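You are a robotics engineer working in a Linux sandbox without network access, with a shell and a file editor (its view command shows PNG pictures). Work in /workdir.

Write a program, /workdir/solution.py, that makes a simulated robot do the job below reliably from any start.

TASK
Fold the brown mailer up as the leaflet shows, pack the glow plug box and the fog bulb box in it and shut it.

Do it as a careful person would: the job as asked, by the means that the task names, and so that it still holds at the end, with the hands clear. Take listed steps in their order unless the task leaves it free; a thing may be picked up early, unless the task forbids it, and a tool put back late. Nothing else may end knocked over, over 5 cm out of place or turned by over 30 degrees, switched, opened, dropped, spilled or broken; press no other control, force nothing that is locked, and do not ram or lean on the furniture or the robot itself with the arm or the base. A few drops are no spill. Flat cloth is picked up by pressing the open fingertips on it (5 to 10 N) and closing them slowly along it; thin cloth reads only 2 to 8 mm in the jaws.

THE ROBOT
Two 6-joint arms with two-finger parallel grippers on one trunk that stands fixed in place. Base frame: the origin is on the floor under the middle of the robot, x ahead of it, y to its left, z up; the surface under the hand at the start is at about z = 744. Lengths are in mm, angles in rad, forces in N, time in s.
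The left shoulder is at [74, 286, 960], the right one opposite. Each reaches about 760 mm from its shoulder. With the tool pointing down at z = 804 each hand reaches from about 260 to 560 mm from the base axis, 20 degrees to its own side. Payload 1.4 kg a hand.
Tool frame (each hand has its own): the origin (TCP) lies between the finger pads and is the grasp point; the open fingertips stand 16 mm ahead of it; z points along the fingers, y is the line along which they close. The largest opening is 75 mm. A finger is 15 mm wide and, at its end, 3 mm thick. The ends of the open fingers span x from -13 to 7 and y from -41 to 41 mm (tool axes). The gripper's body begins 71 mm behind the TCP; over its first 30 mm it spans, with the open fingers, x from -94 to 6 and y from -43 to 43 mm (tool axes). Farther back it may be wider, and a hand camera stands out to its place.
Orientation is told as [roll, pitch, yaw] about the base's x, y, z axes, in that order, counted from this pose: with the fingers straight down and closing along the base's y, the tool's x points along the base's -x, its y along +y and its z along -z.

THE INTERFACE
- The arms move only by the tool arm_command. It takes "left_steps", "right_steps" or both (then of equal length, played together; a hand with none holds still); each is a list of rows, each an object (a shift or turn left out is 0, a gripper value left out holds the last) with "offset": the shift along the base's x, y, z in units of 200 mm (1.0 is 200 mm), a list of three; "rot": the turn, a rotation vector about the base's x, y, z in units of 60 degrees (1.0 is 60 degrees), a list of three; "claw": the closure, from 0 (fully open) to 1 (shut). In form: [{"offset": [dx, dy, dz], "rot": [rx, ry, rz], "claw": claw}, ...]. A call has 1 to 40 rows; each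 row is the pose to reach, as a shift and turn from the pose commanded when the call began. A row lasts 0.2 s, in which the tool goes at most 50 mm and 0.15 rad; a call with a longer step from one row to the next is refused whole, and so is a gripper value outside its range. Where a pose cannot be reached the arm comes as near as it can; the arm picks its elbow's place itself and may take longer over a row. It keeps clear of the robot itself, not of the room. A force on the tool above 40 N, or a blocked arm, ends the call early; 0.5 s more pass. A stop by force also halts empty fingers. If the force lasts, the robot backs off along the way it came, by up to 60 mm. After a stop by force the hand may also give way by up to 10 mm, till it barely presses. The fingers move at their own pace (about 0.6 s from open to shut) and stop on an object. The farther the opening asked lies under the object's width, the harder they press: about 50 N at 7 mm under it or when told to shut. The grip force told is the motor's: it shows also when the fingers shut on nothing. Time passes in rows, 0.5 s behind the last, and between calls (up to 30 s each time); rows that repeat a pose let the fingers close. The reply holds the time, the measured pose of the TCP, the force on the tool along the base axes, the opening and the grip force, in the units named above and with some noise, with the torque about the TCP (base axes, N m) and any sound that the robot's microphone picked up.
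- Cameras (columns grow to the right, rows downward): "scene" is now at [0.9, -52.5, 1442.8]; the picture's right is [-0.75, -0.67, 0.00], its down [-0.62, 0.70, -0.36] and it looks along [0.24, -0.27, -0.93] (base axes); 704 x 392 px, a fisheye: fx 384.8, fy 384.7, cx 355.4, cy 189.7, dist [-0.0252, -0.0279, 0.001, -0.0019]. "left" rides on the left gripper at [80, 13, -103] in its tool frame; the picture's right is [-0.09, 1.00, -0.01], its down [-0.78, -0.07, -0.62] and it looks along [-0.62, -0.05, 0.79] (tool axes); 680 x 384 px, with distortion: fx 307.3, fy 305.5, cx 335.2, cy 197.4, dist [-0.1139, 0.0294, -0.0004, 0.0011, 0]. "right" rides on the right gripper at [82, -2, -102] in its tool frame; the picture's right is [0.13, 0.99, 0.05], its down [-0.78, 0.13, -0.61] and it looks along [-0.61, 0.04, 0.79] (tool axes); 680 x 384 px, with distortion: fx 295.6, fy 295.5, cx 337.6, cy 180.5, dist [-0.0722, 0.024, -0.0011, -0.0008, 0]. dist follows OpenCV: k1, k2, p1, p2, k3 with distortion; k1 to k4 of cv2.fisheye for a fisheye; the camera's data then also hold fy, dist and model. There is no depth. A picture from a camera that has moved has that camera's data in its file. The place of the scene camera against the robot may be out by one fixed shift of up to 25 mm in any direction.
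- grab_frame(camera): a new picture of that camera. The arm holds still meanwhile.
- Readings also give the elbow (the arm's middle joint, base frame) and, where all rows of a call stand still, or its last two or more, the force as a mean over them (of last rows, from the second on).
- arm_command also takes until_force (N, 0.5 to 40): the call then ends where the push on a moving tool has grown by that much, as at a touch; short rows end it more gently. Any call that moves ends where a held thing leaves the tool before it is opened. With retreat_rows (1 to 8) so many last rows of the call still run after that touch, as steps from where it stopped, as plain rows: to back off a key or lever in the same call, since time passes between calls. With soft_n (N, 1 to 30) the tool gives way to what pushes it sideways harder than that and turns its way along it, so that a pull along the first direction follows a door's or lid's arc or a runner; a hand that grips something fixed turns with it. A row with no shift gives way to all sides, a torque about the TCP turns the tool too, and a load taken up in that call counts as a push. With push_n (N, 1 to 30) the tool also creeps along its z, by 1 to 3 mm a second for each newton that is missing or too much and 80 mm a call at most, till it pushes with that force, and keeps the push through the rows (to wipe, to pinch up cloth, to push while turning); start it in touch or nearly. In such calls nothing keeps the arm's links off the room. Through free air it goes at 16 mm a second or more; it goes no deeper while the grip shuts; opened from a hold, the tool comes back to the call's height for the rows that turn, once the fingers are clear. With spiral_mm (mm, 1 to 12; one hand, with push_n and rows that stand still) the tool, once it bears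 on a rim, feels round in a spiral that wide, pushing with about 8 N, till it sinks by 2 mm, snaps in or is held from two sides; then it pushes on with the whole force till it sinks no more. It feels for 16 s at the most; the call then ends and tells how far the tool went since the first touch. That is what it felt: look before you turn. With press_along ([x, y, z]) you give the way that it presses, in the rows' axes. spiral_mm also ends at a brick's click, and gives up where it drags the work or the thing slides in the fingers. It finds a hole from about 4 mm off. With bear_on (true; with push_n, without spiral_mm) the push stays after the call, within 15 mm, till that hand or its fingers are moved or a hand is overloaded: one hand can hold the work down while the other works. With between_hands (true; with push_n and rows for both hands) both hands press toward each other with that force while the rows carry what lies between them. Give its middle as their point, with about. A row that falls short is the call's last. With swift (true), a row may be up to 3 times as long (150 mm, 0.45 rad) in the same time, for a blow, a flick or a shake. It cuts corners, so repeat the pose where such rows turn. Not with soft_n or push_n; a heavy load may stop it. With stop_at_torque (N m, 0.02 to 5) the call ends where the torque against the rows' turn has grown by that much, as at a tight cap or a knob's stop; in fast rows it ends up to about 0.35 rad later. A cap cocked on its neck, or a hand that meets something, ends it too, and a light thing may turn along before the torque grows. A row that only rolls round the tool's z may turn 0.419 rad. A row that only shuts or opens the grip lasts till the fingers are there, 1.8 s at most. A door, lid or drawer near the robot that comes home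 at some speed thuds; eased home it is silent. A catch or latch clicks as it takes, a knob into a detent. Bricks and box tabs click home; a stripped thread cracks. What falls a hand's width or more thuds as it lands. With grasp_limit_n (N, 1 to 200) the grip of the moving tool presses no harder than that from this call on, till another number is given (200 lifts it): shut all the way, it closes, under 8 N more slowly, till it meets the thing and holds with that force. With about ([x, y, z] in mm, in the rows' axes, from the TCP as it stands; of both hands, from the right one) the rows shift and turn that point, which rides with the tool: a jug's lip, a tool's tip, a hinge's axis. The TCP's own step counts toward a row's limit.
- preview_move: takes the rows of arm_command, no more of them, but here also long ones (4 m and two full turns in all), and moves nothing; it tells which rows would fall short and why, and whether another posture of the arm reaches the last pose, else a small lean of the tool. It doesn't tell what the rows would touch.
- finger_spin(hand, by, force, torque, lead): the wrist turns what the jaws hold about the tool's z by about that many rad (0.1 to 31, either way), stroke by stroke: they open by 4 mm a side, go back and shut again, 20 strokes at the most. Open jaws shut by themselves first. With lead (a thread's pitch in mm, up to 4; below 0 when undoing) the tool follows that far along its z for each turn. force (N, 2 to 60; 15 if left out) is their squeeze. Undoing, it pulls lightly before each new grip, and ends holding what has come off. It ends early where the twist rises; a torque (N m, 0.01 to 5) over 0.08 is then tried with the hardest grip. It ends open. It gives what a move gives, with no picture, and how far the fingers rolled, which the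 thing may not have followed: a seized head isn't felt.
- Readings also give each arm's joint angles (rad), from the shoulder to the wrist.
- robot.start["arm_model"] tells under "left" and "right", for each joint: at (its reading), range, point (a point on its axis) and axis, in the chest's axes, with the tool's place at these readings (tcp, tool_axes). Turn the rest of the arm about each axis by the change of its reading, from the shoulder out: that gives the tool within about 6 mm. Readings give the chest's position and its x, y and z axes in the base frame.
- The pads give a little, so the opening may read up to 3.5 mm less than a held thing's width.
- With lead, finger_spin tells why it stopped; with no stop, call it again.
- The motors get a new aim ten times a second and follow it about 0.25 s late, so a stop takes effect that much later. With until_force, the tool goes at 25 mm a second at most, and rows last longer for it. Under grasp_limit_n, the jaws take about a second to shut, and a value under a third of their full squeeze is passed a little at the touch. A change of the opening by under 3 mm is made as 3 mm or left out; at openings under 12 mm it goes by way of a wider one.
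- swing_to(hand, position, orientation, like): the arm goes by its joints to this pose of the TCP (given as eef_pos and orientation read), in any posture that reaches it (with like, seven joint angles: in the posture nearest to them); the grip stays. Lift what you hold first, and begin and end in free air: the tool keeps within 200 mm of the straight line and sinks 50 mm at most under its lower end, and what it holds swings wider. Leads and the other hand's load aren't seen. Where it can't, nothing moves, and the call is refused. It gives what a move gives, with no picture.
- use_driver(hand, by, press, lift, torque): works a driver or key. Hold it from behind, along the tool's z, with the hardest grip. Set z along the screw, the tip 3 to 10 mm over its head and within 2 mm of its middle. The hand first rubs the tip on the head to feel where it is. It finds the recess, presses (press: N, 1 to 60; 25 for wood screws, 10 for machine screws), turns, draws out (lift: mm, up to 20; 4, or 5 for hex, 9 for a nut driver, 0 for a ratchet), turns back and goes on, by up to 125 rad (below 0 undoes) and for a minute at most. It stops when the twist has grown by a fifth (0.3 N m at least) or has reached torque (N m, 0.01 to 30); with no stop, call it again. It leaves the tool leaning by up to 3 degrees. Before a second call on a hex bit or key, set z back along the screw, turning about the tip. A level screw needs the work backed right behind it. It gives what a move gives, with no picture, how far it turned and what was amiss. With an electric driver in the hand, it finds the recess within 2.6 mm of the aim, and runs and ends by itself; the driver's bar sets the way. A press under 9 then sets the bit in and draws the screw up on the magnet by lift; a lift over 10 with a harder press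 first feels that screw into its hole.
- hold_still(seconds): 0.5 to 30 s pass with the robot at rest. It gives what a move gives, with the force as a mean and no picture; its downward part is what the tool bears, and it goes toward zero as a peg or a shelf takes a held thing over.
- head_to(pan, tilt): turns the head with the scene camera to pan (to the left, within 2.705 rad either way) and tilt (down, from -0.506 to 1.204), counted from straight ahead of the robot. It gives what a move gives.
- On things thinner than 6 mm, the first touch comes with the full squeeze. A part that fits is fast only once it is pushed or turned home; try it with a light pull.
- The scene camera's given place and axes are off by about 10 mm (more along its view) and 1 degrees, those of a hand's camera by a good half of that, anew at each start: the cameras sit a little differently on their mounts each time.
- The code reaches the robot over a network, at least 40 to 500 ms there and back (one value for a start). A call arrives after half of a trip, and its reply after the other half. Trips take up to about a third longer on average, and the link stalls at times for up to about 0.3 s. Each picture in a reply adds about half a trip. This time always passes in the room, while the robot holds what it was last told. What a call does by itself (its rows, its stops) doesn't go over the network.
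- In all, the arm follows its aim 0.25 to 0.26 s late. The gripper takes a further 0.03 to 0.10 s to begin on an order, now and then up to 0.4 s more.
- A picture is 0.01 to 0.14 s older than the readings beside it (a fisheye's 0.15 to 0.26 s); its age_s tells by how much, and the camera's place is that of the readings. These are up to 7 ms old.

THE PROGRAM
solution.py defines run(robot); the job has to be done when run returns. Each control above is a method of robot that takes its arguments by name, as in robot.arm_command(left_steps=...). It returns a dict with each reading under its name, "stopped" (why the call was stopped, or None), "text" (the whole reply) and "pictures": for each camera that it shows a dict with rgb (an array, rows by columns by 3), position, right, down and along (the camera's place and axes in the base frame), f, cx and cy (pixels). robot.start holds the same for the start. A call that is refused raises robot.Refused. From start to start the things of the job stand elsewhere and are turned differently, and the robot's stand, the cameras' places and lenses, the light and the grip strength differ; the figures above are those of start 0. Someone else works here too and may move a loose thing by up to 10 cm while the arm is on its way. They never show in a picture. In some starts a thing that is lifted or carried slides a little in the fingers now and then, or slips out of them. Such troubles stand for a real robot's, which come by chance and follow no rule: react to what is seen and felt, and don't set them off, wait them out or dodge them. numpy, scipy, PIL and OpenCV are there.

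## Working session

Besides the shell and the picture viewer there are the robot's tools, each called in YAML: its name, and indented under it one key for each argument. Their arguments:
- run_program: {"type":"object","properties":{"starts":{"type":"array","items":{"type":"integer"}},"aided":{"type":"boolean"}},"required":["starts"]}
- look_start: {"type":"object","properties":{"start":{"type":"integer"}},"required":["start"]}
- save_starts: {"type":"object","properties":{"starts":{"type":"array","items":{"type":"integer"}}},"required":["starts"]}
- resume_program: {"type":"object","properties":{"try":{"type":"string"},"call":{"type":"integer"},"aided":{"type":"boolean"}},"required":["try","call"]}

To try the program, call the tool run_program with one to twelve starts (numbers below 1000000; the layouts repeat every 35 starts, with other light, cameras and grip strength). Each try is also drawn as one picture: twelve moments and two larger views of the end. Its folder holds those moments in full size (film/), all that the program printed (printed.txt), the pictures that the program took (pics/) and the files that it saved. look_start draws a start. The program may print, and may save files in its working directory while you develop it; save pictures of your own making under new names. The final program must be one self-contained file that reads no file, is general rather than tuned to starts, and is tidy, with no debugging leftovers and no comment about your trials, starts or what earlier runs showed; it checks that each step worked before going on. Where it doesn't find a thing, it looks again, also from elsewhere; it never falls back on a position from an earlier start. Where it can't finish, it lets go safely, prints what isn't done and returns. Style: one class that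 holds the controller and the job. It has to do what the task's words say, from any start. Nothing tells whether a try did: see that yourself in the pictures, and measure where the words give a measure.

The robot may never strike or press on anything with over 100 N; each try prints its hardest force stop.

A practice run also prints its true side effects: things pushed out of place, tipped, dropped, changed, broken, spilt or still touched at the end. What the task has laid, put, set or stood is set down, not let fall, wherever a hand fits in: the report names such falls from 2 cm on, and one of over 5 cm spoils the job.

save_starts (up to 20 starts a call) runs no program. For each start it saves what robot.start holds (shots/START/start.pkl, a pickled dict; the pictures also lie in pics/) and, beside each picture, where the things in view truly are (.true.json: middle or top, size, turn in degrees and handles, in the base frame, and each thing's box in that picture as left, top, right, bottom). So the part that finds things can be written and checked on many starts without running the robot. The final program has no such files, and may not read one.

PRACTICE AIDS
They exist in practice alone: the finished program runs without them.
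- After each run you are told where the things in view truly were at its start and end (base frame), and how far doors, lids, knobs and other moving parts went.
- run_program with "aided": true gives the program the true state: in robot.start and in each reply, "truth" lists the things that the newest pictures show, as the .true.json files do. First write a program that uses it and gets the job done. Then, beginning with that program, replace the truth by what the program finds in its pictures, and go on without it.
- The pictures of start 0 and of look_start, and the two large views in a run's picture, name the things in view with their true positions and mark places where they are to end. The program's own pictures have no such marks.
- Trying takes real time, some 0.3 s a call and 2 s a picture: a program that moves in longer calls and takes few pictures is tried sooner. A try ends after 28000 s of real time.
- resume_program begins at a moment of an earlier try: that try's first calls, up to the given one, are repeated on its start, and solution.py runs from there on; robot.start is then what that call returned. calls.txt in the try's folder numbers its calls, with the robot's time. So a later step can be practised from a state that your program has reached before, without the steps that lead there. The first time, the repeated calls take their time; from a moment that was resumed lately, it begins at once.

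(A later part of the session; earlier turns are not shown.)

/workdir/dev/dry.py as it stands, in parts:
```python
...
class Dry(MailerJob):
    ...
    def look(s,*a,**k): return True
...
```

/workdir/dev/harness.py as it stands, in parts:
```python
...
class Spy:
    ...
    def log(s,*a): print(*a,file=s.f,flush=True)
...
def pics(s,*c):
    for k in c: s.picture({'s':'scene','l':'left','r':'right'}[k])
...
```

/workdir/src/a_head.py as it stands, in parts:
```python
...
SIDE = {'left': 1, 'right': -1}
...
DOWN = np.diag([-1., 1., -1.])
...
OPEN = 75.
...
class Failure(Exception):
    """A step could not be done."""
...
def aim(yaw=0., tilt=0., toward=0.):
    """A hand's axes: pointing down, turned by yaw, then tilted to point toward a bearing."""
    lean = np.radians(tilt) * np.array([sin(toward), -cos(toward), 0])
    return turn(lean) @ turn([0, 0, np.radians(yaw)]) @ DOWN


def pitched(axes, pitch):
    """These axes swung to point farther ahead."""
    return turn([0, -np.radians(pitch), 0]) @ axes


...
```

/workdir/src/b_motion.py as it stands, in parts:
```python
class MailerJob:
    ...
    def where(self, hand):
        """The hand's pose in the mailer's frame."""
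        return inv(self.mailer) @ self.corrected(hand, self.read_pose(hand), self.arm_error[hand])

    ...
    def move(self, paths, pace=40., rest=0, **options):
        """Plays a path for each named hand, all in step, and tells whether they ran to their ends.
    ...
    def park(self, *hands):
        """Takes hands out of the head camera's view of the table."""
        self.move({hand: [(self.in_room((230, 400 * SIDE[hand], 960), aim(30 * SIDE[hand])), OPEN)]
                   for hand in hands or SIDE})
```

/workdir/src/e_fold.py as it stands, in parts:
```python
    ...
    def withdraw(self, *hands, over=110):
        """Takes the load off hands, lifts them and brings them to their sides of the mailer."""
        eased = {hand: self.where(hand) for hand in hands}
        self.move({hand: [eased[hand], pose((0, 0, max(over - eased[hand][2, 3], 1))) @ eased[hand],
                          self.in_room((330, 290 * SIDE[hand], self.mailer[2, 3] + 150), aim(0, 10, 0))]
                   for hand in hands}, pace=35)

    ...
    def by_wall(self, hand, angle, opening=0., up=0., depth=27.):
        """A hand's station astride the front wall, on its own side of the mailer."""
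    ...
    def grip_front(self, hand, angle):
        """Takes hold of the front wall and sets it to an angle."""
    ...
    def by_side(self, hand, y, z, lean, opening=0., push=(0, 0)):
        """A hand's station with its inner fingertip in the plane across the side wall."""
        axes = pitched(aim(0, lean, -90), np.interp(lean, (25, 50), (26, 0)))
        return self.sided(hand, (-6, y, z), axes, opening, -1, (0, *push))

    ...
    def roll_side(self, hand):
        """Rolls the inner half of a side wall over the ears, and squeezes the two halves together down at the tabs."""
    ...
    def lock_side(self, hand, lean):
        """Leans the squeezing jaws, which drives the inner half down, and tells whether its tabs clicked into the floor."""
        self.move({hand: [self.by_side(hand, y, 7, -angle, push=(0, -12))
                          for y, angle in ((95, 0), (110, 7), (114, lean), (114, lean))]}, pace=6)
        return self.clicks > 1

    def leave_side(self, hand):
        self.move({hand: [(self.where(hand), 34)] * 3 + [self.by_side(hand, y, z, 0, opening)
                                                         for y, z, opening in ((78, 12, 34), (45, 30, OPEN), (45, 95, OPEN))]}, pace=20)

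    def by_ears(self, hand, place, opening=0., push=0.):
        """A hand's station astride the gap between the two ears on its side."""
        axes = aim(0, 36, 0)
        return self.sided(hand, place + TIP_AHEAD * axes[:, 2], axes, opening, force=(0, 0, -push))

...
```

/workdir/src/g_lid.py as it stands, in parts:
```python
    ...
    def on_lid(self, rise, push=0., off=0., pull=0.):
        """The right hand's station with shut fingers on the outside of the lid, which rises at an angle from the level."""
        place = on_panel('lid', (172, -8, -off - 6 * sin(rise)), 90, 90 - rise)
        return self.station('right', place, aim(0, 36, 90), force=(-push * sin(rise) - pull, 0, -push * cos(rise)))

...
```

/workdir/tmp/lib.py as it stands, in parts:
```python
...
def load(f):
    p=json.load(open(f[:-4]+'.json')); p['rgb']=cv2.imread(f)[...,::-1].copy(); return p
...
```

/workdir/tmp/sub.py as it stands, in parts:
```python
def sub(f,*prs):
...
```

```bash
cd /workdir && cat src/f_pack.py src/g_lid.py; cat dev/harness.py dev/build.py tmp/efull.py tmp/e.py
```

```text
    # -------------------------------------------------------------------------------------- boxes
    def find_box(self, kind, camera='scene'):
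        """Looks for a box that lies flat, notes its pose and size, and tells whether it showed whole."""
        picture, eye, level, fits = self.picture(camera), self.eye(camera), self.mailer[2, 3], []
        for patch in colour_patches(picture, BOX_HUE[kind]):
            x, y, _ = on_level(picture, eye, (patch.min(0) + patch.max(0)) / 2, level + 14)
            if 120 < x < 800 and abs(y) < 750:
                fits += [fit_box(picture, eye, patch, flat_pose(x, y, level, yaw), BOX_SIZE[kind], (30, 30, .3, .003, .003, 1, .06))
                         for yaw in (0, 60, 120)]
        fits = [fit for fit in fits if abs(fit[1][0] / BOX_SIZE[kind][0] - 1) < .16 and fit[2] < (1.6 if camera == 'scene' else 4)]
        if fits:
            self.boxes[kind] = min(fits, key=lambda fit: fit[2])[:2]
        return bool(fits)

    def search_box(self, kind):
        """Finds a box with the head camera or, where the robot hides it from that, with the hands' cameras."""
        if self.find_box(kind):
            return
        for x, y, yaw in ((300, 290, 80), (320, 260, -60), (420, 300, 10)):
            self.move({hand: [self.in_room((x, y * sign, self.mailer[2, 3] + 180), aim(yaw * sign))] for hand, sign in SIDE.items()}, rest=1)
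            if any(self.find_box(kind, camera) for camera in (*SIDE, 'scene')):
                return
        raise Failure(f'the {kind} is nowhere to be seen')

    def by_box(self, hand, box, pitch, opening=0., height=7., along=3.):
        """A hand's station astride a box with this pose in the room."""
        box = inv(self.mailer) @ box
        return self.station(hand, carry(box, (along, 0, height)), box[:3, :3] @ aim(0, pitch, 0), opening)

    def handier_end(self, hand, box, pitch):
        """The box's pose turned end for end if that suits the hand better, and the room that its joints have then."""
        ends = [box, box @ flat_pose(0, 0, 0, 180)]
        rooms = [min(self.as_read(hand, inv(self.mailer) @ tip)[1], beam_room(tip) / 200)
                 for tip in (end @ pose((3, 0, 10), aim(0, pitch, 0)) for end in ends)]
        return ends[np.argmax(rooms)], max(rooms)

    def holds(self, hand, kind):
        return abs(self.reading[hand + '_gripper_width'] + 1 - self.boxes[kind][1][1]) < 7

    def take_box(self, hand, kind, pitch):
        """Has a close look at a box, picks it up gently and tells whether it is in the jaws."""
        seen = self.handier_end(hand, self.boxes[kind][0], pitch)[0]
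        self.move({hand: [self.by_box(hand, seen, 0, OPEN, 80, -25)]}, rest=1)
        if not self.find_box(kind, hand):
            return False
        box, room = self.handier_end(hand, self.boxes[kind][0], pitch)
        if room < 0 or abs(yaw_of(inv(seen) @ box)) > 40:
            return False
        self.move({hand: [self.by_box(hand, box, pitch, OPEN, height) for height in (50, 7)]}, pace=20)
        self.move({hand: [self.by_box(hand, box, pitch)]}, rest=2, grasp_limit_n=BOX_GRIP)
        self.move({hand: [self.by_box(hand, box, pitch, height=22)]}, pace=15)
        return self.holds(hand, kind)

    def box_in_hand(self, hand, kind, pitch):
        """The held box's pose in the hand's frame, as the hand's camera sees it."""
        guess = inv(pose((3, 0, 7 + 8 * sin(pitch)), aim(0, pitch, 0), (-1.5, 0, 0)))
        picture, eye = self.picture(hand), inv(self.mailer @ self.where(hand)) @ self.eye(hand)
        fits = [fit_box(picture, eye, patch, guess, self.boxes[kind][1], (10, 1, 3, .02, .1, .02, .005))
                for patch in colour_patches(picture, BOX_HUE[kind])]
        log('in hand',[(to_vector(inv(guess)@f[0])*[1,1,1,57,57,57],f[2]) for f in fits])
        return min([(guess, None, 6)] + fits, key=lambda fit: fit[2])[0]

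    def put_in(self, hand, kind, pitch, yaw, *places):
        """Sets the held box down on the mailer's floor, slides it to a last place and lets go."""
        axes = pitched(aim(yaw, pitch, yaw), 4 * abs(sin(yaw)))
        self.move({hand: [pose((0, 0, 70)) @ self.goal(hand), self.sided(hand, (-20, 230, 90), aim(0, pitch, 0))]})
        foot = self.box_in_hand(hand, kind, pitch)[:3, 3]
        self.look()
        if not self.holds(hand, kind):
            return False

        def over(place, height):
            return pose((*place, CARD + height), axes, foot)

        self.move({hand: [over((-25, 190 * SIDE[hand]), 78), over(places[0], 72)]})
        self.move({hand: [over(places[0], height) for height in (35, 8, 3)] + [over(places[-1], height) for height in (3, -2)]}, pace=10)
        held = self.holds(hand, kind)
        self.move({hand: [(self.where(hand), self.reading[hand + '_gripper_width'] + 7)]}, rest=1)
        self.move({hand: [pose(by) @ self.goal(hand) for by in ((0, 0, 30), (0, 0, 75))]}, pace=15)
        self.withdraw(hand)
        return held

    # ---------------------------------------------------------------------------------------- lid
    def by_lid(self, hand, point, tilt, opening=0., finger=0, force=(0, 0, 0), swing=(0, 0, 0), panel='lid'):
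        """A hand's station astride the plane of the lid or of a part of it, with point and force as on the flat blank."""
        card = panel_poses({**self.folds, 'left wing': self.folds.get(hand + ' wing', 0)})[panel.replace('right', 'left')]
        place = carry(card, np.add(point, (0, 0, CARD / 2)))
        axes = card[:3, :3] @ turn(np.radians(swing)) @ pitched(aim(-90, tilt, -90), -90)
        return self.sided(hand, place, axes, opening, finger, card[:3, :3] @ force, lowest=False)

    def grip_lid(self, hand):
        self.move({hand: [self.by_lid(hand, (190, 165, 0), 52, 50), self.by_lid(hand, LID_GRIP, 72, 50)]})
        self.move({hand: [self.by_lid(hand, LID_GRIP, 72, opening) for opening in (50, 35, 20, 0, 0)]})

    def turn_lid(self, hands, spot, *angles):
        """Takes the lid through angles with the hands that hold it, and bears the mailer down on the table."""
        ways, press = {hand: [] for hand in hands}, 15 / len(hands)
        for angle in angles:
            self.folds['lid'] = angle
            for hand in hands:
                ways[hand].append(self.by_lid(hand, spot, 70, force=(-press * cos(angle), 0, press * sin(angle))))
        self.move(ways, pace=12, grasp_limit_n=200)

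    def twist(self, hand, panel):
        """Starts the crease of a wing or the flap by turning it in the jaws, which doesn't push the mailer about."""
        spot, end = (245, 62, 0) if panel == 'flap' else (168, 108, 0), 70

        def at(angle, opening=0., out=0.):
            self.folds[panel] = angle
            return self.by_lid(hand, np.add(spot, (out / 3, out, 0)), 66, opening, panel=panel)

        start = self.folds.get(panel, 0)
        self.move({hand: [at(start, 44, out) for out in (60, 0)]})
        self.move({hand: [at(start, opening) for opening in (44, 20, 0, 0)]})
        self.move({hand: [at(angle) for angle in np.linspace(start, end, 8)]}, pace=20)
        self.move({hand: [at(angle) for angle in np.linspace(end, .45 * end, 5)]}, pace=10)
        self.move({hand: [at(.45 * end, 30, out) for out in (0, 0, 50)]}, pace=25)

    def over_crease(self, hand, panel, angle, radius, push=0., gap=0.):
        """A hand's station with its near finger on a wing or the flap, and its far finger behind the lid."""
        off = gap + np.interp(angle, (0, 90, 180), (5, 4, 1.5))
        out, inward = radius * cos(angle) + off * sin(angle), radius * sin(angle) - off * cos(angle)
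        opening = max(0, inward + np.interp(angle, (110, 150, 180), (16, 6, -2)))
        along, across = -push * sin(angle) * (angle < 150), push * max(cos(angle - 10), 0)
        if panel == 'flap':
            return self.by_lid(hand, (220 + out, 0, inward), 38, opening, -1, (along, 0, across))
        return self.by_lid(hand, (WING_GRIP[0], 86.7 + out, inward), 68, opening, -1, (0, along, across))

    def crease(self, hand, panel):
        """Folds a wing or the flap flat onto the lid, and tells whether both are in the jaws."""
        push, start = 4 if panel == 'flap' else 2.5, self.folds[panel]
        self.move({hand: [self.over_crease(hand, panel, start, radius, gap=20) for radius in (65, 32)]})
        self.move({hand: [self.over_crease(hand, panel, angle, 31, push) for angle in np.linspace(start, 110, 8)]}, pace=8)
        self.move({hand: [self.over_crease(hand, panel, angle, 29, push) for angle in range(120, 181, 10)]},
                  pace=10, rest=3, grasp_limit_n=15)
        self.folds[panel] = 172
        return self.reading[hand + '_gripper_width'] > 4.5

    def ease(self, panels):
        """Lets wings or the flap spring back slowly, and leaves."""
        self.move({hand: [self.over_crease(hand, panel, angle, 25) for angle in range(160, 59, -10)]
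                   + [self.over_crease(hand, panel, 60, 25, gap=40)] for hand, panel in panels.items()}, pace=10, grasp_limit_n=200)
        self.folds.update({panel: 88 for panel in panels.values()})
        self.move({hand: [self.by_lid(hand, (265 if panel == 'flap' else 180, 165, -5), 48)]
                   for hand, panel in panels.items()})

    def on_lid(self, rise, push=0., off=0., pull=0.):
        """The right hand's station with shut fingers on the outside of the lid, which rises at an angle from the level."""
        place = on_panel('lid', (172, -8, -off - 6 * sin(rise)), 90, 90 - rise)
        return self.station('right', place, aim(0, 36, 90), force=(-push * sin(rise) - pull, 0, -push * cos(rise)))

    def on_flap(self, rise, angle, push=0., off=0.):
        """The left hand's station with shut fingers on the outside of the flap, above the front wall."""
        x, _, z = on_panel('flap', (253, 0, -3 - off), 90, 90 - rise, angle)
        ahead = sin(angle - rise), 0, -cos(angle - rise)
        return self.station('left', (x, 6, max(z - 3, 62)), pitched(aim(-90, 34, -90), 38), force=push * np.array(ahead))

    def shut_lid(self):
        """One hand bends the flap in while the other presses the lid down, so the mailer is caught between them."""
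        start, flap = 90 - self.folds['lid'], self.folds['flap']
        self.move({'left': [pose((0, y, 0)) @ self.on_flap(start, flap, off=22)[0] for y in (150, 0)],
                   'right': [pose((0, y, 0)) @ self.on_lid(start, off=22)[0] for y in (-150, 0)]})
        for steps in (((start, flap, 0, 0), (start, 110, 1, 2), (start - 10, 120, 3, 3), (66, 120, 4, 3)),
                      ((56, 120, 4, 3), (46, 120, 4, 3), (36, 120, 4, 3)), ((28, 118, 4, 3), (22, 116, 4, 3), (17, 110, 4, 3))):
            self.move({'left': [self.on_flap(rise, angle, push) for rise, angle, _, push in steps],
                       'right': [self.on_lid(rise + 2, press) for rise, _, press, _ in steps]}, pace=7)
            self.folds.update(lid=90 - steps[-1][0], flap=steps[-1][1])
        self.move({'left': [pose(by) @ self.goal('left') for by in ((-30, 0, 6), (-50, 0, 25))],
                   'right': [self.on_lid(rise, 5) for rise in (15, 12)]}, pace=10)
        self.move({'right': [self.on_lid(rise, push) for rise, push in ((6, 5), (0, 5), (0, 12))]}, pace=6)


# ======================= development harness =======================
import pickle, base64, zlib, copy, traceback, time
np.set_printoptions(precision=1,suppress=True,linewidth=220)
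SHORT={'front wall':'F','back wall':'B','lid':'L','tuck flap':'T'}
class Spy:
    def __init__(s,robot):
        s.r=robot; s.start=robot.start; s.Refused=robot.Refused; s.n=N0; s.f=open('log.txt','w'); s.T={}; s.rec=[]; s.states={}; s.job=None; s.fresh=[]; s.take(robot.start)
    def log(s,*a): print(*a,file=s.f,flush=True)
    def take(s,r):
        s.fresh=[]
        for t in r.get('truth',[]) or []:
            k=t['name'].replace('brown mailer','').strip() or 'M'; s.T[k]=t; s.fresh.append(k)
    def ang(s):
        o=''
        if 'M' in s.fresh:
            m=s.T['M']; d=carry(inv(s.job.mailer),m['centre'])-[0,0,1.5]; o='M(%.0f %.0f %.0f|%.0f/%d) '%(*d,(m['yaw']+90-yaw_of(s.job.mailer)+90)%180-90,m['tilt'])
        return o+' '.join(SHORT.get(k,''.join(w[0] for w in k.split()))+'=%.0f'%s.T[k]['now'] for k in sorted(s.fresh) if abs(s.T[k].get('now',0))>1.5 and (SHOW is None or any(w in k for w in SHOW)))
    def save(s):
        if s.job is not None: s.states[s.n]=pickle.dumps({k:v for k,v in s.job.__dict__.items() if k not in('robot','reading')})
    def __getattr__(s,name):
        fn=getattr(s.r,name)
        def call(**kw):
            s.save(); r=fn(**kw); s.n+=1; s.take(r); j=s.job
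            s.rec.append(dict({k:v for k,v in r.items() if k!='pictures'},n=s.n,call=name,cam=kw.get('camera')))
            if name=='arm_command':
                j.reading=r; o=[]
                for h in SIDE:
                    if h+'_steps' in kw:
                        st=kw[h+'_steps'][-1]; a=j.ordered[h]; R=turn(np.array(st['rot'])*np.radians(60))@a[:3,:3]
                        g=inv(j.mailer)@j.corrected(h,pose(a[:3,3]-16*a[:3,2]+200*np.array(st['offset']),R,(0,0,-16)),j.arm_error[h])
                        o.append('%s(%.0f %.0f %.0f) e(%.1f %.1f %.1f) F(%.0f %.0f %.0f) w%.0f'%(h[0],*g[:3,3],*(j.where(h)-g)[:3,3],*r[h+'_wrist_force'],r[h+'_gripper_width']))
                ex=[l[:150] for l in r['text'].split('\n') if not l.startswith(('left_','right_','chest','head','time_s','left joints','right joints','taken','stops so far'))]
                s.log(s.n,*o,s.ang(),*(['!!']+ex if ex else []))
            return r
        return call
def run(robot):
    global N0,FROM
    STATE,N0,FROM='',0,''
    if STATES and robot.start.get('time_s',1)>0:
        r=robot.start; FROM,N0=k=min(STATES,key=lambda k:abs(STATES[k][0]-r['time_s'])+norm(np.subtract(STATES[k][1],list(r['left_eef_pos'])+list(r['right_eef_pos'])))); STATE=STATES[k][2]
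    spy=Spy(robot); spy.log('from',FROM,N0)
    if STATE:
        j=Dev.__new__(Dev); j.__dict__.update(pickle.loads(zlib.decompress(base64.b85decode(STATE)))); j.robot=spy; j.reading=robot.start
    else: j=Dev(spy)
    spy.job=j
    global log; log=spy.log
    try: j.main()
    except Exception: spy.log(traceback.format_exc()[-900:])
    finally:
        spy.save(); spy.log('t=',j.reading.get('time_s')); pickle.dump((spy.rec,spy.states),open('rec.pkl','wb'))
SHOW=None
def true_mailer(s):
    T=s.robot.T; piv={'front wall':-56.5,'back wall':56.5,'left outer wall':98j,'right outer wall':-98j}
    a=[complex(*T['M']['centre'][:2])]; b=[0]; th=[]
    for k in piv:
        if k in s.robot.fresh: a.append(complex(*T[k]['pivot'][:2])); b.append(piv[k]); th.append(complex(*T[k]['axis'][:2])*1j/piv[k]*abs(piv[k]))
    if not th: y=yaw_of(s.mailer); return flat_pose(*T['M']['centre'][:2],0,y+(T['M']['yaw']+180-y)%180-90)
    a=np.array(a);b=np.array(b); t=np.angle(((a-a.mean())*np.conj(b-b.mean())).sum()/1e4+np.mean(th)); c=a.mean()-b.mean()*np.exp(1j*t)
    return flat_pose(c.real,c.imag,0,np.degrees(t))
def sync(s):
    if not hasattr(s,'t2w'): s.t2w=s.mailer@inv(true_mailer(s))
    s.mailer=s.t2w@true_mailer(s)
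def pics(s,*c):
    for k in c: s.picture({'s':'scene','l':'left','r':'right'}[k])
MailerJob.sync=sync; MailerJob.pics=pics

LONG={k:{'front':'front wall','back':'back wall','flap':'tuck flap'}.get(k,k.replace('outer','outer wall').replace('inner','inner wall').replace('top','wall top').replace('wing','lid wing')) for k in PANELS}
def true_look(s,*a,**k):
    s.picture('scene'); s.sync()
    for k,v in LONG.items():
        if v in s.robot.fresh: s.folds[k]=s.robot.T[v]['now']
    return True
if not hasattr(MailerJob,'look'): MailerJob.look=true_look
MailerJob.clicks=0

def tbox(s):
    for k in BOX_HUE:
        if k in s.robot.fresh:
            t=s.robot.T[k]; w=s.t2w@flat_pose(*t['centre'][:2],0,t['yaw']); b=inv(s.mailer)@w
            log('  true',k[:4],b[:2,3],'yaw %.0f'%yaw_of(b),t['size'],t['tilt'],t['foot_top_z'],*(['est err',(s.boxes[k][0]-w)[:2,3],'%.1f'%((yaw_of(inv(w)@s.boxes[k][0])+90)%180-90),s.boxes[k][1]] if k in s.boxes else []))
MailerJob.tbox=tbox
# build.py exp.py [try call]  -> solution.py with harness
import sys,glob,pickle,zlib,base64
src=''.join(open(f).read() for f in sorted(glob.glob('/workdir/src/[a-y]_*.py')))
st={}
a=sys.argv[2:]
for run,n in zip(a[::2],map(int,a[1::2])):
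    rec,states=pickle.load(open(f'/workdir/runs/{run}/rec.pkl','rb'))
    r=[r for r in rec if r['n']<=n and 'left_eef_pos' in r]
    r=r[-1] if r else None
    st[(run,n)]=(r['time_s'],r['left_eef_pos']+r['right_eef_pos'],base64.b85encode(zlib.compress(states[n])).decode())
open('/workdir/solution.py','w').write(src+open('/workdir/dev/harness.py').read()+f'STATES={st!r}\n'+open(sys.argv[1]).read())
import py_compile; py_compile.compile('/workdir/solution.py',doraise=True)
class Dev(MailerJob):
    def main(s):
        s.find_blank(); log('cal',s.calibrate()); s.look(); s.find_table()
        for f in 'make_room raise_front raise_back square_up set_back fold_ears roll_sides pack fold_lid shut_lid'.split():
            log('#',f); getattr(s,f)(); s.look()
        s.move({'right':[s.on_lid(0,off=o) for o in (0,20,60)]},pace=8); s.pics('l'); s.park(); s.look()
class Dev(MailerJob):
    def main(s):
        for f in 'fold_ears roll_sides'.split():
            log('#',f); getattr(s,f)(); s.look()
```

```bash
cd /workdir && cat tmp/lg.py tmp/sub.py tmp/pic.py tmp/lib.py; ls runs | tail -30; python3 tmp/lg.py 075_start34 212 260
```

```text
# lg.py run from to : compact log (angles only when changed)
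import sys,re,glob
d=sorted(glob.glob(f'/workdir/runs/*{sys.argv[1]}*'))[-1]; a,b=(list(map(int,sys.argv[2:4]))+[0,9999][len(sys.argv[2:4]):]); n=0; last={}
def ch(m):
    k,v=m[1],int(m[2])
    if abs(last.get(k,0)-v)<2: return ''
    last[k]=v; return m[0]
def mm(m):
    v=list(map(float,re.split('[ |/]',m[1])))
    if 'M' in last and max(abs(p-q) for p,q in zip(v,last['M']))<2: return ''
    last['M']=v; return m[0]
for l in open(d+'/log.txt'):
    m=re.match(r'(\d+) ',l); l=l.rstrip()
    if m: n=int(m[1])
    if a<=n<=b and not l.startswith(('  true','at ')):
        if m:
            l=re.sub(r' e\(([^)]*)\)',lambda m:'' if max(abs(float(v)) for v in m[1].split())<4.5 else 'e('+' '.join('%.0f'%float(v) for v in m[1].split())+')',l)
            l=re.sub(r' F\(([^)]*)\)',lambda m:'' if max(abs(float(v)) for v in m[1].split())<6 else m[0][1:],l)
            l=re.sub(r' M\(([^)]*)\)',mm,re.sub(r' (\w+)=(-?\d+)',ch,l)).replace(' w0','')
        print(re.sub(r'\(the readings.*|; the commanded.*|out of reach, approached as far as the arm can|the force on the tool passed|stopped in','',l)[:170])
def sub(f,*prs):
    import glob; f=glob.glob('/workdir/src/'+f+'*')[0]; s=open(f).read()
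    for a,b in zip(prs[::2],prs[1::2]):
        if isinstance(a,tuple):
            i=s.index(a[0]); j=s.index(a[1],i+1) if a[1] else len(s); s=s[:i]+b+s[j:]
        else:
            assert a in s,a; s=s.replace(a,b)
    open(f,'w').write(s)
# pic.py run call [call..] : crops of scene pictures taken by these calls -> tmp/a.png
import sys,glob,pickle,cv2,numpy as np
def files(d):
    rec=pickle.load(open(d+'/rec.pkl','rb'))[0]; g=[r for r in rec if r['call']=='grab_frame']
    fs=sorted(glob.glob(d+'/pics/*.png'),key=lambda f:int(f.split('/')[-1].split('_')[0]))
    return {r['n']:(f,r) for r,f in zip(g[::-1],fs[::-1])}
if __name__=='__main__':
    d=sorted(glob.glob(f'/workdir/runs/*{sys.argv[1]}*'))[-1]; F=files(d); ims=[]
    for n in map(int,sys.argv[2:]):
        n=min(F,key=lambda k:abs(k-n)); im=cv2.imread(F[n][0])
        im=cv2.resize(im[50:270,230:470],None,fx=2,fy=2,interpolation=cv2.INTER_CUBIC) if 'scene' in F[n][0] else cv2.resize(im[::-1,::-1][:,130:550],(480,440))
        ims.append(cv2.putText(im.copy(),str(n),(5,20),0,.7,(0,0,255),2))
    while len(ims)>3 and len(ims)%3: ims.append(ims[0]*0)
    cv2.imwrite('/workdir/tmp/a.png',np.vstack([np.hstack(ims[i:i+3]) for i in range(0,len(ims),3)]))
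import glob,json,pickle
exec(''.join(open(f).read() for f in sorted(glob.glob('/workdir/src/[a-y]_*.py'))))
np.set_printoptions(precision=1,suppress=True,linewidth=220)
def load(f):
    p=json.load(open(f[:-4]+'.json')); p['rgb']=cv2.imread(f)[...,::-1].copy(); return p
def job(run,n):
    j=MailerJob.__new__(MailerJob); j.__dict__.update(pickle.loads(pickle.load(open(f'/workdir/runs/{run}/rec.pkl','rb'))[1][n])); return j
060_start10
061_start10
062_start10
063_start10
064_start10
065_start10
066_start10
067_start10
068_start10
069_start1
069_start11
069_start13
069_start14
069_start20
069_start22
069_start27
069_start32
069_start34
069_start5
070_start13
070_start20
070_start34
070_start5
071_start20
071_start34
071_start5
072_start5
073_start34
074_start34
075_start34
212 l(-58 68 43) w3 M(10 2 14|-0/8) B=61 F=82 lbe=89 lfe=90 low=36 rbe=91 rfe=92
213 r(-8 -188 8)
214 l(-58 64 27) w3 M(13 3 -2|-0/0) F=86 riw=4 row=8 rwt=5
215 r(-8 -100 94) row=83
216 r(-7 -234 59) row=39
217 r(-121 -291 150) L=6
# roll_sides
220 r(174 -63 133) M(9 2 -2|1/0)
221 r(125 -63 162) B=80
222 r(125 -153 163)
224 r(5 -95 56) w28
225 r(5 -95 19) w28
226 r(6 -95 18) w28
227 r(6 -95 18) w2
228 r(-34 -108 -19)e(32 13 21)F(-4 -2 25) w3 row=36
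229 r(-10 -100 -4)e(10 6 10)F(-5 -2 15) w2
230 l(-59 61 97) w36 B=91
231 l(-103 287 150) w36
232 l(2 63 173)
233 l(26 63 177) M(15 2 -2|-2/0) L=-7
234 l(26 163 177)
236 l(-8 182 29) M(9 2 -2|1/0)
237 l(-8 100 94) liw=3 low=84 lwt=4
238 l(-9 84 31) w38 liw=34 low=87 lwt=91
239 l(-7 95 10)e(5 -2 3)F(4 -2 7) w9 liw=110 low=90 lwt=70
240 r(-5 -213 128) w28 M(9 0 -1|1/0) F=84
241 l(-22 107 -3)e(18 -28 11)F(1 0 23) w11 M(27 -14 -2|8/0) liw=101 lwt=79 !! heard: click, click
242 l(-7 82 98) w75 M(25 -13 -2|8/0) F=86
243 l(-124 282 150) w75 row=30
245 l(-61 61 71) w45 M(9 1 -2|0/0)
246 l(-58 61 27)F(1 -0 6) w2
247 l(-57 61 27) w2 M(10 -1 -2|0/0)
249 r(-8 -182 29) M(9 1 -2|0/0)
250 r(-8 -100 94) row=86
251 r(-9 -84 31) w38 M(10 4 -2|0/0) rfe=90 riw=40 rwt=90
252 r(-7 -95 10)F(2 2 6) w9 F=88 riw=106 row=90 rwt=75
253 l(-59 61 97) w36
254 l(-100 315 150) w36
255 r(-24 -107 -4)e(20 30 12)F(-2 -5 23) w10 M(26 20 -2|-7/0) riw=99 rwt=82 !! heard: click, click
256 r(-7 -83 98) w75 M(23 16 -2|-7/0)
257 r(-169 -261 150) w75
t= 622.8
```

```bash
cd /workdir && tail -22 runs/058_start10/solution.py | cut -c1-220; python3 tmp/lg.py 058_start10 0 256 | head -14; grep -a "=" runs/068_start10/log.txt | tail -3 | cut -c1-330; ls runs/068_start10 runs/075_start34
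```

```text
def true_look(s,*a,**k):
    s.picture('scene'); s.sync()
    for k,v in LONG.items():
        if v in s.robot.fresh: s.folds[k]=s.robot.T[v]['now']
    return True
if not hasattr(MailerJob,'look'): MailerJob.look=true_look
MailerJob.clicks=0
STATE='c$}?Nc~BE)6pto=;j9WO1(g9Sc)*~H*NA*OqF@a~%4r=Sgv~+%Nj5ASIlSV*Rac~CRb;4C1*Awl$|!BI^F>CCQYhd_5mb;01tip}15~9+7Ft^^!%X}B*qQyk-}m<Sd;7kp;v9;f!ZO4T+J)i@37G&R2%MnxuN)~BL(<d?xl*P`aTB08fw{?)Qc@x$2w@6MnF|OE#pQ`4p+reKm!^yiOqw
N0=247
SHOW=['flap','lid','back wall']
class Dev(MailerJob):
    def main(s):
        s.folds['lid']=3
        s.grip_lid('right')
        for h,p in (('left','flap'),('left','wing')):
            s.move({h:[s.over_crease(h,p,0,r,15) for r in (75,33)]})
            for k in range(3):
                s.move({h:[s.over_crease(h,p,a) for a in range(60*(k>0),171,10)]},pace=10,grasp_limit_n=15,rest=2)
                if k==0: s.pics('l')
                s.move({h:[s.over_crease(h,p,a) for a in range(160,59,-10)]},pace=10)
            s.move({h:[s.over_crease(h,p,60,gap=40)]}); s.pics('l'); s.shift(h,(0,130 if p=='flap' else 30,0))
        s.look()
248 r(61 -93 108) w60 M(-8 -3 2|1/0) B=89 L=-10
249 r(61 -93 108) w2 M(-6 -3 3|-0/0)
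250 l(84 26 197)
251 l(58 26 132) w9 M(-30 -23 3|17/0) B=91 rlw=16 T=2
253 l(55 26 186) w38 L=-2
254 l(58 26 132) w10
255 l(55 26 186) w38
256 l(58 26 132) w16 M(-32 -26 3|20/0) rlw=18
324 r(-8 -8 118) e(-0.4 -0.2 -4.1) F(1 -0 -2) w0 M(-8 -9 2|-1/0) B=91 llw=103 L=91 rlw=95 T=89
326 l(-201 392 215) e(-0.0 1.9 -0.2) F(-1 -2 -0) w75 r(-232 -407 215) e(0.1 -0.1 -3.0) F(-0 0 -1) w75 M(-8 -9 2|-1/0) llw=103 rlw=95
t= 765.1
runs/068_start10:
calls.txt
film
film.png
log.txt
pics
printed.txt
rec.pkl
solution.py

runs/075_start34:
calls.txt
film
film.png
log.txt
pics
printed.txt
rec.pkl
solution.py
```

```bash
cd /workdir && tail -16 runs/057_start10/solution.py | cut -c1-260; python3 tmp/lg.py 057_start10 180 250 | grep -E "wt=|iw=|click"; python3 - <<'E'
import pickle
rec=pickle.load(open('/workdir/runs/068_start10/rec.pkl','rb'))[0]
for r in rec:
    if r.get('truth'):
        print(r['n'],[(t['name'][13:],t.get('now'),t.get('range')) for t in r['truth'] if 'top' in t['name'] or 'inner' in t['name'] or 'outer' in t['name']]); break
print([t for t in r['truth'] if 'inner' in t['name']][:1])
E
```

```text
        if v in s.robot.fresh: s.folds[k]=s.robot.T[v]['now']
    return True
if not hasattr(MailerJob,'look'): MailerJob.look=true_look
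MailerJob.clicks=0
STATE='c$}?NX;4#F6pkh=VG$RoFsL9{#f?Exi<NTUh@urpTXwM~hL=Es*?1&ks7OTC`sz}i3XF;ZE>&uaw9uAzZcsD@p&(KPL_kELPzfpuSX-Kx7p#t!VWvGlGLv(@``zz5=e(<8985B$=_7$~!I@l4%;9606eGyL3=uz4PT+4z6k?gum4iw#zN=Uvk_)*Q##Iuy1qb7!Qc0{FQ=oDplfaGiNCG#J@F++o;Y&*)yeC8uX+!|w;yb~2Y6>AR!HsxwrHo
N0=231
SHOW=['right','wall','lid']
class Dev(MailerJob):
    def main(s):
        h='right'; s.look()
        s.move({'left':[s.by_side('left',95,7,0,push=(0,-6))]},pace=6)
        s.move({h:[s.by_ears(h,(1,99,z),30) for z in (21,21,65,105)]+[s.by_side(h,200,130,25)]},pace=25); s.look()
        s.raise_side(h); s.look()
        log(s.roll_side(h))
        s.move({k:[s.by_side(k,78,z,0,34) for z in (10,10,75)]+[s.by_side(k,200,130,25)] for k in SIDE},pace=25)
        s.park(); s.look(); s.pics('l','r')
233 l(-17 99 4)e(3 -1 11)F(-13 1 28) w9 M(-8 -3 2|0/0) B=86 F=86 liw=91 low=90 lwt=90 rbe=90 rfe=90
239 l(-18 99 4)e(6 -3 12)F(-5 2 29) w9 M(-6 -5 2|0/0) riw=5 row=10 rwt=6
242 r(-9 -84 31) w39 M(-7 -3 2|0/0) riw=30 row=88 rwt=98
243 r(-7 -95 10) w8 riw=110 row=90 rwt=70
244 r(-24 -101 -0)e(18 8 8)F(3 2 12) w8 M(-5 2 2|-1/0) liw=89 lwt=92 riw=100 rwt=81 !! heard: click, click
245 l(-7 200 133) r(-7 -200 133) lwt=90 riw=98
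279 [('right wall top', 81.0, None), ('right inner wall', 98.2, None), ('right outer wall', 89.5, None), ('left wall top', 90.1, None), ('left inner wall', 89.1, None)]
[{'name': 'brown mailer right inner wall', 'centre': [441.0, -78.0, 777.0], 'handles': [[441.0, -78.0, 759.0]], 'moves': 'turns', 'axis': [-1.0, -0.04, 0.0], 'pivot': [441.0, -79.0, 803.0], 'now': 98.2, 'shut_open': [90.0, 0.0]}]
```

```bash
cd /workdir && cat > tmp/t.py <<'E'
from sub import sub
sub('e_', "axes = pitched(aim(0, lean, -90), np.interp(lean, (25, 50), (26, 0)))",
 "axes = aim(0, lean, -90) @ DOWN @ aim(0, np.interp(lean, (25, 50), (26, 0)))",
 ("    def leave_side", "    def by_ears"),
'''    def leave_side(self, hand):
        """Draws the mailer back to its place, and leaves with jaws so wide that a wall that springs open can't catch."""
        self.move({hand: [self.by_side(hand, 97, 8, 0)]}, pace=10, rest=1)
        self.move({hand: [(self.where(hand), 34)] * 3 + [self.by_side(hand, y, z, 0, opening)
                                                         for y, z, opening in ((78, 12, 34), (45, 30, OPEN), (45, 95, OPEN))]}, pace=20)

    def press_sides(self):
        """Presses both rolled walls fully home."""
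        self.move({hand: [self.by_side(hand, y, z, 25) for y, z in ((200, 120), (96, 75))] for hand in SIDE})
        self.move({hand: [self.by_side(hand, 93, z, 25, push=(0, -push)) for z, push in ((56, 0), (56, 14), (56, 14), (56, 0), (80, 0))]
                   for hand in SIDE}, pace=8)

''')
sub('h_', "        self.leave_side('right')\n        self.withdraw('right')\n", "        self.leave_side('right')\n        self.withdraw('right')\n        self.look()\n        self.press_sides()\n        self.withdraw(*SIDE)\n")
E
cd tmp && python3 t.py && cd .. && cat > tmp/e.py <<'E'
class Dev(MailerJob):
    def main(s):
        self=s
        self.roll_side('left')
        self.move({'right': [self.by_ears('right', (-3, 95, z), 28) for z in (21, 21, 21, 65, 105)]
                   + [self.by_side('right', 200, 130, 25, 28)]}, pace=25)
        if not self.lock_side('left', 20) and not self.lock_side('left', 28): raise Failure('left')
        self.leave_side('left')
        self.withdraw('left')
        self.look()
        self.grip_front('left', 88)
        self.look()
        self.roll_side('right')
        self.move({'left': [self.by_wall('left', 88, 36, up) for up in (0, 0, 45, 70)]}, pace=16)
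        self.withdraw('left')
        if not self.lock_side('right', 20) and not self.lock_side('right', 28): raise Failure('right')
        self.leave_side('right')
        self.withdraw('right')
        s.look(); s.press_sides(); s.withdraw(*SIDE); s.look()
        for f in 'pack fold_lid shut_lid'.split():
            log('#',f); getattr(s,f)(); s.look()
        s.move({'right':[s.on_lid(0,off=o) for o in (0,20,60)]},pace=8); s.pics('l'); s.park(); s.look()
E
cat dev/dry.py | head -40; python3 dev/dry.py 425 0 "{'back':90,'front':90}" "log=print;s.press_sides()"; python3 dev/build.py tmp/e.py 075_start34 235
```

```text
# offline check: python3 dev/dry.py X yaw "folds-dict" "stmt; stmt"
import sys,glob; sys.path[:0]=['/workdir/dev']
exec(''.join(open(f).read() for f in sorted(glob.glob('/workdir/src/[a-y]_*.py'))))
from scipy.spatial import cKDTree
import traceback
def box(x,y,z,st=7): return np.stack(np.meshgrid(*[np.linspace(a,b,max(2,int(abs(b-a)/st)+1)) for a,b in(x,y,z)]),-1).reshape(-1,3)
def cyl(c,r,z): return np.array([[c[0]+r*cos(a),c[1]+r*sin(a),k] for a in range(0,360,20) for k in np.arange(z[0],z[1],7)])
def parts(w,C={}):
    w=int(w/4)*4
    if w not in C:
        f=[]
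        for z in np.arange(0,88,5):
            x0=np.interp(z,[0,20,40,60,75,82],[-10,-18,-32,-52,-75,-94]); t=np.interp(z,[0,20,40,60,80],[2.5,9,18,27,37])
            for sg in(1,-1): f.append(box((x0,7),(sg*w/2,sg*(w/2+t)),(-z,-z)))
        f=np.vstack(f)
        C[w]=dict(finger=f[f[:,2]<-44],body=box((-94,6),(-43,43),(-87,-117)),wrist=cyl((-44,0),30,(-215,-117)),cam=np.vstack([box((68,100),(-22,22),(-112,-145)),box((0,70),(-8,8),(-130,-150))]))
    return C[w]
J5=box((-25,90),(-30,30),(-28,100),10)
def world(h,T,w):
    d={k:carry(T,v) for k,v in parts(w).items()}; q=joints_for(h,T)[0]; W=T[:3,3]-T[:3,:3]@WRIST_TO_TIP
    d['j5']=carry(pose(W,turn([0,0,q[0]])@turn([0,q[1]+q[2]+q[3]-np.pi,0])),J5); return d
PP={}
for k,(_,_,_,o) in PANELS.items():
    g=box((o[:,0].min(),o[:,0].max()),(o[:,1].min(),o[:,1].max()),(1.5,1.5),5)[::2]; PP[k]=g[[cv2.pointPolygonTest(o.astype('f'),tuple(p[:2]),False)>=0 for p in g]]
class Dry(MailerJob):
    def __init__(s,X,yaw,folds):
        s.mailer=flat_pose(X,0,748,yaw); s.folds=dict(folds); s.arm_error={h:np.zeros(18) for h in SIDE}; s.opening={h:OPEN for h in SIDE}
        s.ordered={h:pose((230,400*g,960),aim(30*g)) for h,g in SIDE.items()}; s.calls=[]
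    def read_pose(s,h): return s.ordered[h]
    def station(s,h,p,a,o=0.,f=0,force=None,lowest=True): return MailerJob.station(s,h,p,a,o,f,force if FF else None,lowest)
    def look(s,*a,**k): return True
    pics=look
    def play(s,rows,options):
        fr=[f for f in traceback.extract_stack() if f.name not in('play','move','<genexpr>','shift')][-1]
        n=len(next(iter(rows.values()))); full={h:rows.get(h,[(s.ordered[h],s.opening[h])]*n) for h in SIDE}
        s.calls.append((fr.name,list(rows),full,dict(s.folds),s.mailer))
        for h,p in rows.items(): s.ordered[h],s.opening[h]=p[-1]
        s.clicks=2; s.reading={'text':'click','stopped':None,**{h+'_gripper_width':max(s.opening[h],2.) for h in SIDE}}
        return True
    def report(s):
X 425.0
```

resume_program:
  try: "075_start34"
  call: 235
  aided: true

```text
start 34: the program ran to its end; ended at 810 s after 101 calls; force stops 0; side effects: pk plugs was dropped, not set down; glow plug box was let fall 6 cm into its place; picture: runs/076_start34/film.png
truly, at the start (base frame, mm): brown mailer middle [430.0, -95.0, 744.0], turned -127.0 degrees; glow plug box middle [399.0, -393.0, 756.0], turned 30.0 degrees; brown mailer inside top [433.0, -97.0, 746.0], turned -127.0 degrees; fog bulb box middle [671.0, 24.0, 757.0], turned -78.0 degrees; brown mailer right inner wall middle [318.0, -242.0, 744.0], turned to 0.0 degrees (shut 90.0, open 0.0); brown mailer right wall top middle [336.0, -218.0, 744.0], turned to 0.0 degrees (shut 90.0, open 0.0); brown mailer left front ear middle [437.0, 50.0, 744.0], turned to -0.0 degrees (shut 90.0, open 0.0); brown mailer right back ear middle [422.0, -240.0, 744.0], turned to 0.0 degrees (shut 90.0, open 0.0); brown mailer right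 lid wing middle [497.0, -280.0, 744.0], turned to 0.0 degrees (shut 90.0, open 0.0); brown mailer right outer wall middle [354.0, -194.0, 744.0], turned to -0.0 degrees (shut 90.0, open 0.0)
truly, at the end (base frame, mm): brown mailer middle [448.0, -2.0, 744.0], turned -98.0 degrees; glow plug box middle [364.0, -388.0, 756.0], turned 2.0 degrees; brown mailer inside top [452.0, -3.0, 746.0], turned -98.0 degrees; fog bulb box middle [456.0, 43.0, 760.0], turned -10.0 degrees; brown mailer right wall top middle [435.0, -96.0, 798.0], turned to 83.8 degrees (shut 90.0, open 0.0); brown mailer right lid wing middle [435.0, -86.0, 815.0], turned to 95.8 degrees (shut 90.0, open 0.0); brown mailer right outer wall middle [434.0, -100.0, 771.0], turned to 89.5 degrees (shut 90.0, open 0.0); brown mailer right inner wall middle [435.0, -92.0, 772.0], turned to 95.3 degrees (shut 90.0, open 0.0); brown mailer left wall top middle [462.0, 92.0, 798.0], turned to 78.0 degrees (shut 90.0, open 0.0); brown mailer tuck flap middle [401.0, 5.0, 844.0], turned to 88.1 degrees (shut 90.0, open 0.0)
truly, parts that move: brown mailer right inner wall turns from 90 (shut) to 0 (open) degrees: 0 at the start, 0 to 109 on the way, 95.3 at the end; brown mailer right wall top turns from 90 (shut) to 0 (open) degrees: 0 at the start, 0 to 94.7 on the way, 83.8 at the end; brown mailer left front ear turns from 90 (shut) to 0 (open) degrees: -0 at the start, -0 to 172 on the way, 89.5 at the end; brown mailer right back ear turns from 90 (shut) to 0 (open) degrees: 0 at the start, -1.3 to 172 on the way, 89.5 at the end; brown mailer right lid wing turns from 90 (shut) to 0 (open) degrees: 0 at the start, 0 to 172 on the way, 95.8 at the end; brown mailer right outer wall turns from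 90 (shut) to 0 (open) degrees: -0 at the start, -0 to 90.5 on the way, 89.5 at the end; brown mailer left inner wall turns from 90 (shut) to 0 (open) degrees: -0 at the start, -0 to 109.8 on the way, 101.1 at the end; brown mailer right front ear turns from 90 (shut) to 0 (open) degrees: 52 at the start, 51.9 to 172 on the way, 89.5 at the end
```

```bash
cd /workdir && python3 tmp/lg.py 076_start34
```

```text
from 075_start34 235
236 l(-8 182 29) M(9 2 -2|1/0) B=90 F=87 lbe=89 lfe=90 low=36 rbe=92 rfe=91 row=36
237 l(-8 100 94) liw=3 low=85 lwt=4
238 l(-10 84 31) w38 lfe=95 liw=39 low=88 lwt=85
239 l(-7 95 10)e(5 -2 3) w9 lfe=90 liw=110 low=90 lwt=71
240 r(-7 -212 127) w28 M(9 0 -2|-0/0) F=83 L=-7
241 l(-23 108 -4)e(20 -20 12)F(-3 7 26) w14 M(12 -6 -2|-0/0) liw=100 lwt=81 !! heard: click, click
242 l(-7 97 11)e(5 -3 1) w9 M(8 2 0|-0/1) F=85 liw=102 lwt=78
243 l(-7 82 98) w75 M(8 2 -2|-0/0)
244 l(-124 282 150) w75 row=30
246 l(-61 61 71) w46
247 l(-58 61 27) w3
248 l(-57 61 27) w3 M(10 -1 -2|-1/0) F=87
250 r(-7 -182 29) M(9 2 -2|-0/0)
251 r(-8 -100 94)e(-1 -4 -3) riw=2 row=86 rwt=3
252 r(-10 -84 31) w38 M(9 4 -2|1/0) rbe=90 riw=34 row=88 rwt=95
253 r(-7 -95 10) w9 riw=109 row=90 rwt=71
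254 l(-59 61 97) w36
255 l(-129 281 150) w36
256 r(-22 -108 -3)e(18 36 9)F(-3 -7 18) w11 M(16 28 -2|-0/0) riw=100 rwt=80 !! heard: click, click
257 r(-7 -97 11) w9 M(6 2 -1|1/1) riw=103 rwt=78
258 r(-7 -83 98) w74 F=89 riw=101
259 r(-109 -299 150) w74
261 l(-7 96 78) r(-7 -96 78) M(9 2 -2|1/0)
262 l(-7 93 83) r(-7 -93 83) M(11 1 -2|-0/0) riw=96 rwt=83
263 l(-125 282 150) r(-107 -298 150)
# pack
265 l(-236 387 216) w75 r(-201 -412 216) w75 M(9 3 -2|1/0)
268 l(18 395 80) w75
270 l(44 396 10) w75
271 l(44 396 10) w39
272 l(44 396 25) w39
True
273 l(-21 230 93) w39
in hand [(array([ 1.5,  2.2, -4.9, -0. ,  1.3, -0.6]), np.float64(1.051022767104786)), (array([-55.1,  32.5,  55.9,  -8.5, -39.1,  -8.3]), np.float64(91.3958811516407)), 
276 l(4 42 90) w39
277 l(4 42 16) w39
278 l(2 42 17) w46
279 l(2 42 92) w46
280 l(-131 281 150) w46
True
281 r(-98 -400 80) w75
283 r(-72 -401 9) w75
284 r(-72 -401 9) w46
285 r(-72 -401 24) w46
True
286 r(-21 -230 92)e(-19 -60 1) w30 !!  row 6 (right hand): the held thing left the tool
287 l(-131 281 150) w46 r(-21 -230 92)
in hand [(array([-71.7,  -5.4,  -6.2,   0.5,  -0.2,   0.5]), np.float64(90.62764434980527))]
False
# fold_lid
291 r(56 -70 79) w50
292 r(56 -70 79) w3
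293 r(47 -94 36)e(6 22 38)F(2 -1 12) w2 B=92 L=2
294 l(48 63 188) w43
295 l(48 63 188) w3 M(9 1 -2|1/0)
296 l(26 63 171)e(-1 -0 -5) w3 L=4 T=66
297 l(35 63 184) w3 T=31
298 l(25 113 198) w30
299 l(56 1 205) w15
300 l(42 7 149) w45 T=116
301 l(49 1 135) w7 T=172
302 l(54 1 215) w15 T=88
303 l(51 166 209)
304 l(52 109 111) w44
305 l(52 109 111) w2
306 l(32 94 110) w2 M(5 2 -1|2/0) llw=68 L=2
307 l(41 105 111) w2 llw=31
308 l(14 148 125) w30
309 l(63 127 110) w12 M(6 4 -2|1/0)
310 l(44 76 112) w45 llw=112
311 l(51 58 109) w7 llw=172 T=86
312 l(42 83 65)e(6 -19 36)F(-2 2 19) w6
313 r(52 -165 113) w40 M(8 3 -2|2/0)
314 r(53 -109 111) w44 L=4
315 r(53 -109 111) w2
316 r(32 -94 110) w2 M(6 2 -1|2/0) L=2 rlw=70
317 r(41 -105 111) w2 rlw=33
318 r(14 -148 125) w30 M(7 0 -2|2/0)
319 r(63 -127 110) w12
320 r(44 -76 112) w45 rlw=111
321 r(51 -58 109) w6 rlw=172
322 l(46 70 87)e(2 -8 18)F(2 1 11) w6 r(46 -69 87)e(6 8 18)F(-2 -2 10) w6 L=4
323 l(61 138 110) w15 r(61 -138 110) w16 M(12 2 -2|2/0) llw=104 L=-2 rlw=96
324 l(57 166 124) r(57 -166 124)
# shut_lid
326 l(31 7 197) r(87 -8 118) M(9 2 -2|0/0)
327 l(-8 12 133)e(4 -4 6) r(23 -10 114)e(14 2 -1)F(8 1 0) M(3 4 -2|-2/0) L=16 T=117
328 l(-31 9 95)e(-7 0 -6) r(-1 -13 92)e(12 5 4) M(7 -1 -2|-6/0) L=50
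329 l(-41 8 75)e(-8 2 -8) r(-8 -14 72)e(10 6 6) L=70 T=115
330 l(-91 8 100) r(-10 -16 62)e(4 6 7) M(1 -4 -2|-6/0) L=78 T=99
331 r(-8 -29 33)e(2 17 21)F(1 -1 15) L=91 T=90
333 r(-7 -8 118) M(4 2 -2|-1/0) L=52 T=88
335 l(-265 372 216) w75 r(-160 -421 216) w75
t= 810.0
```

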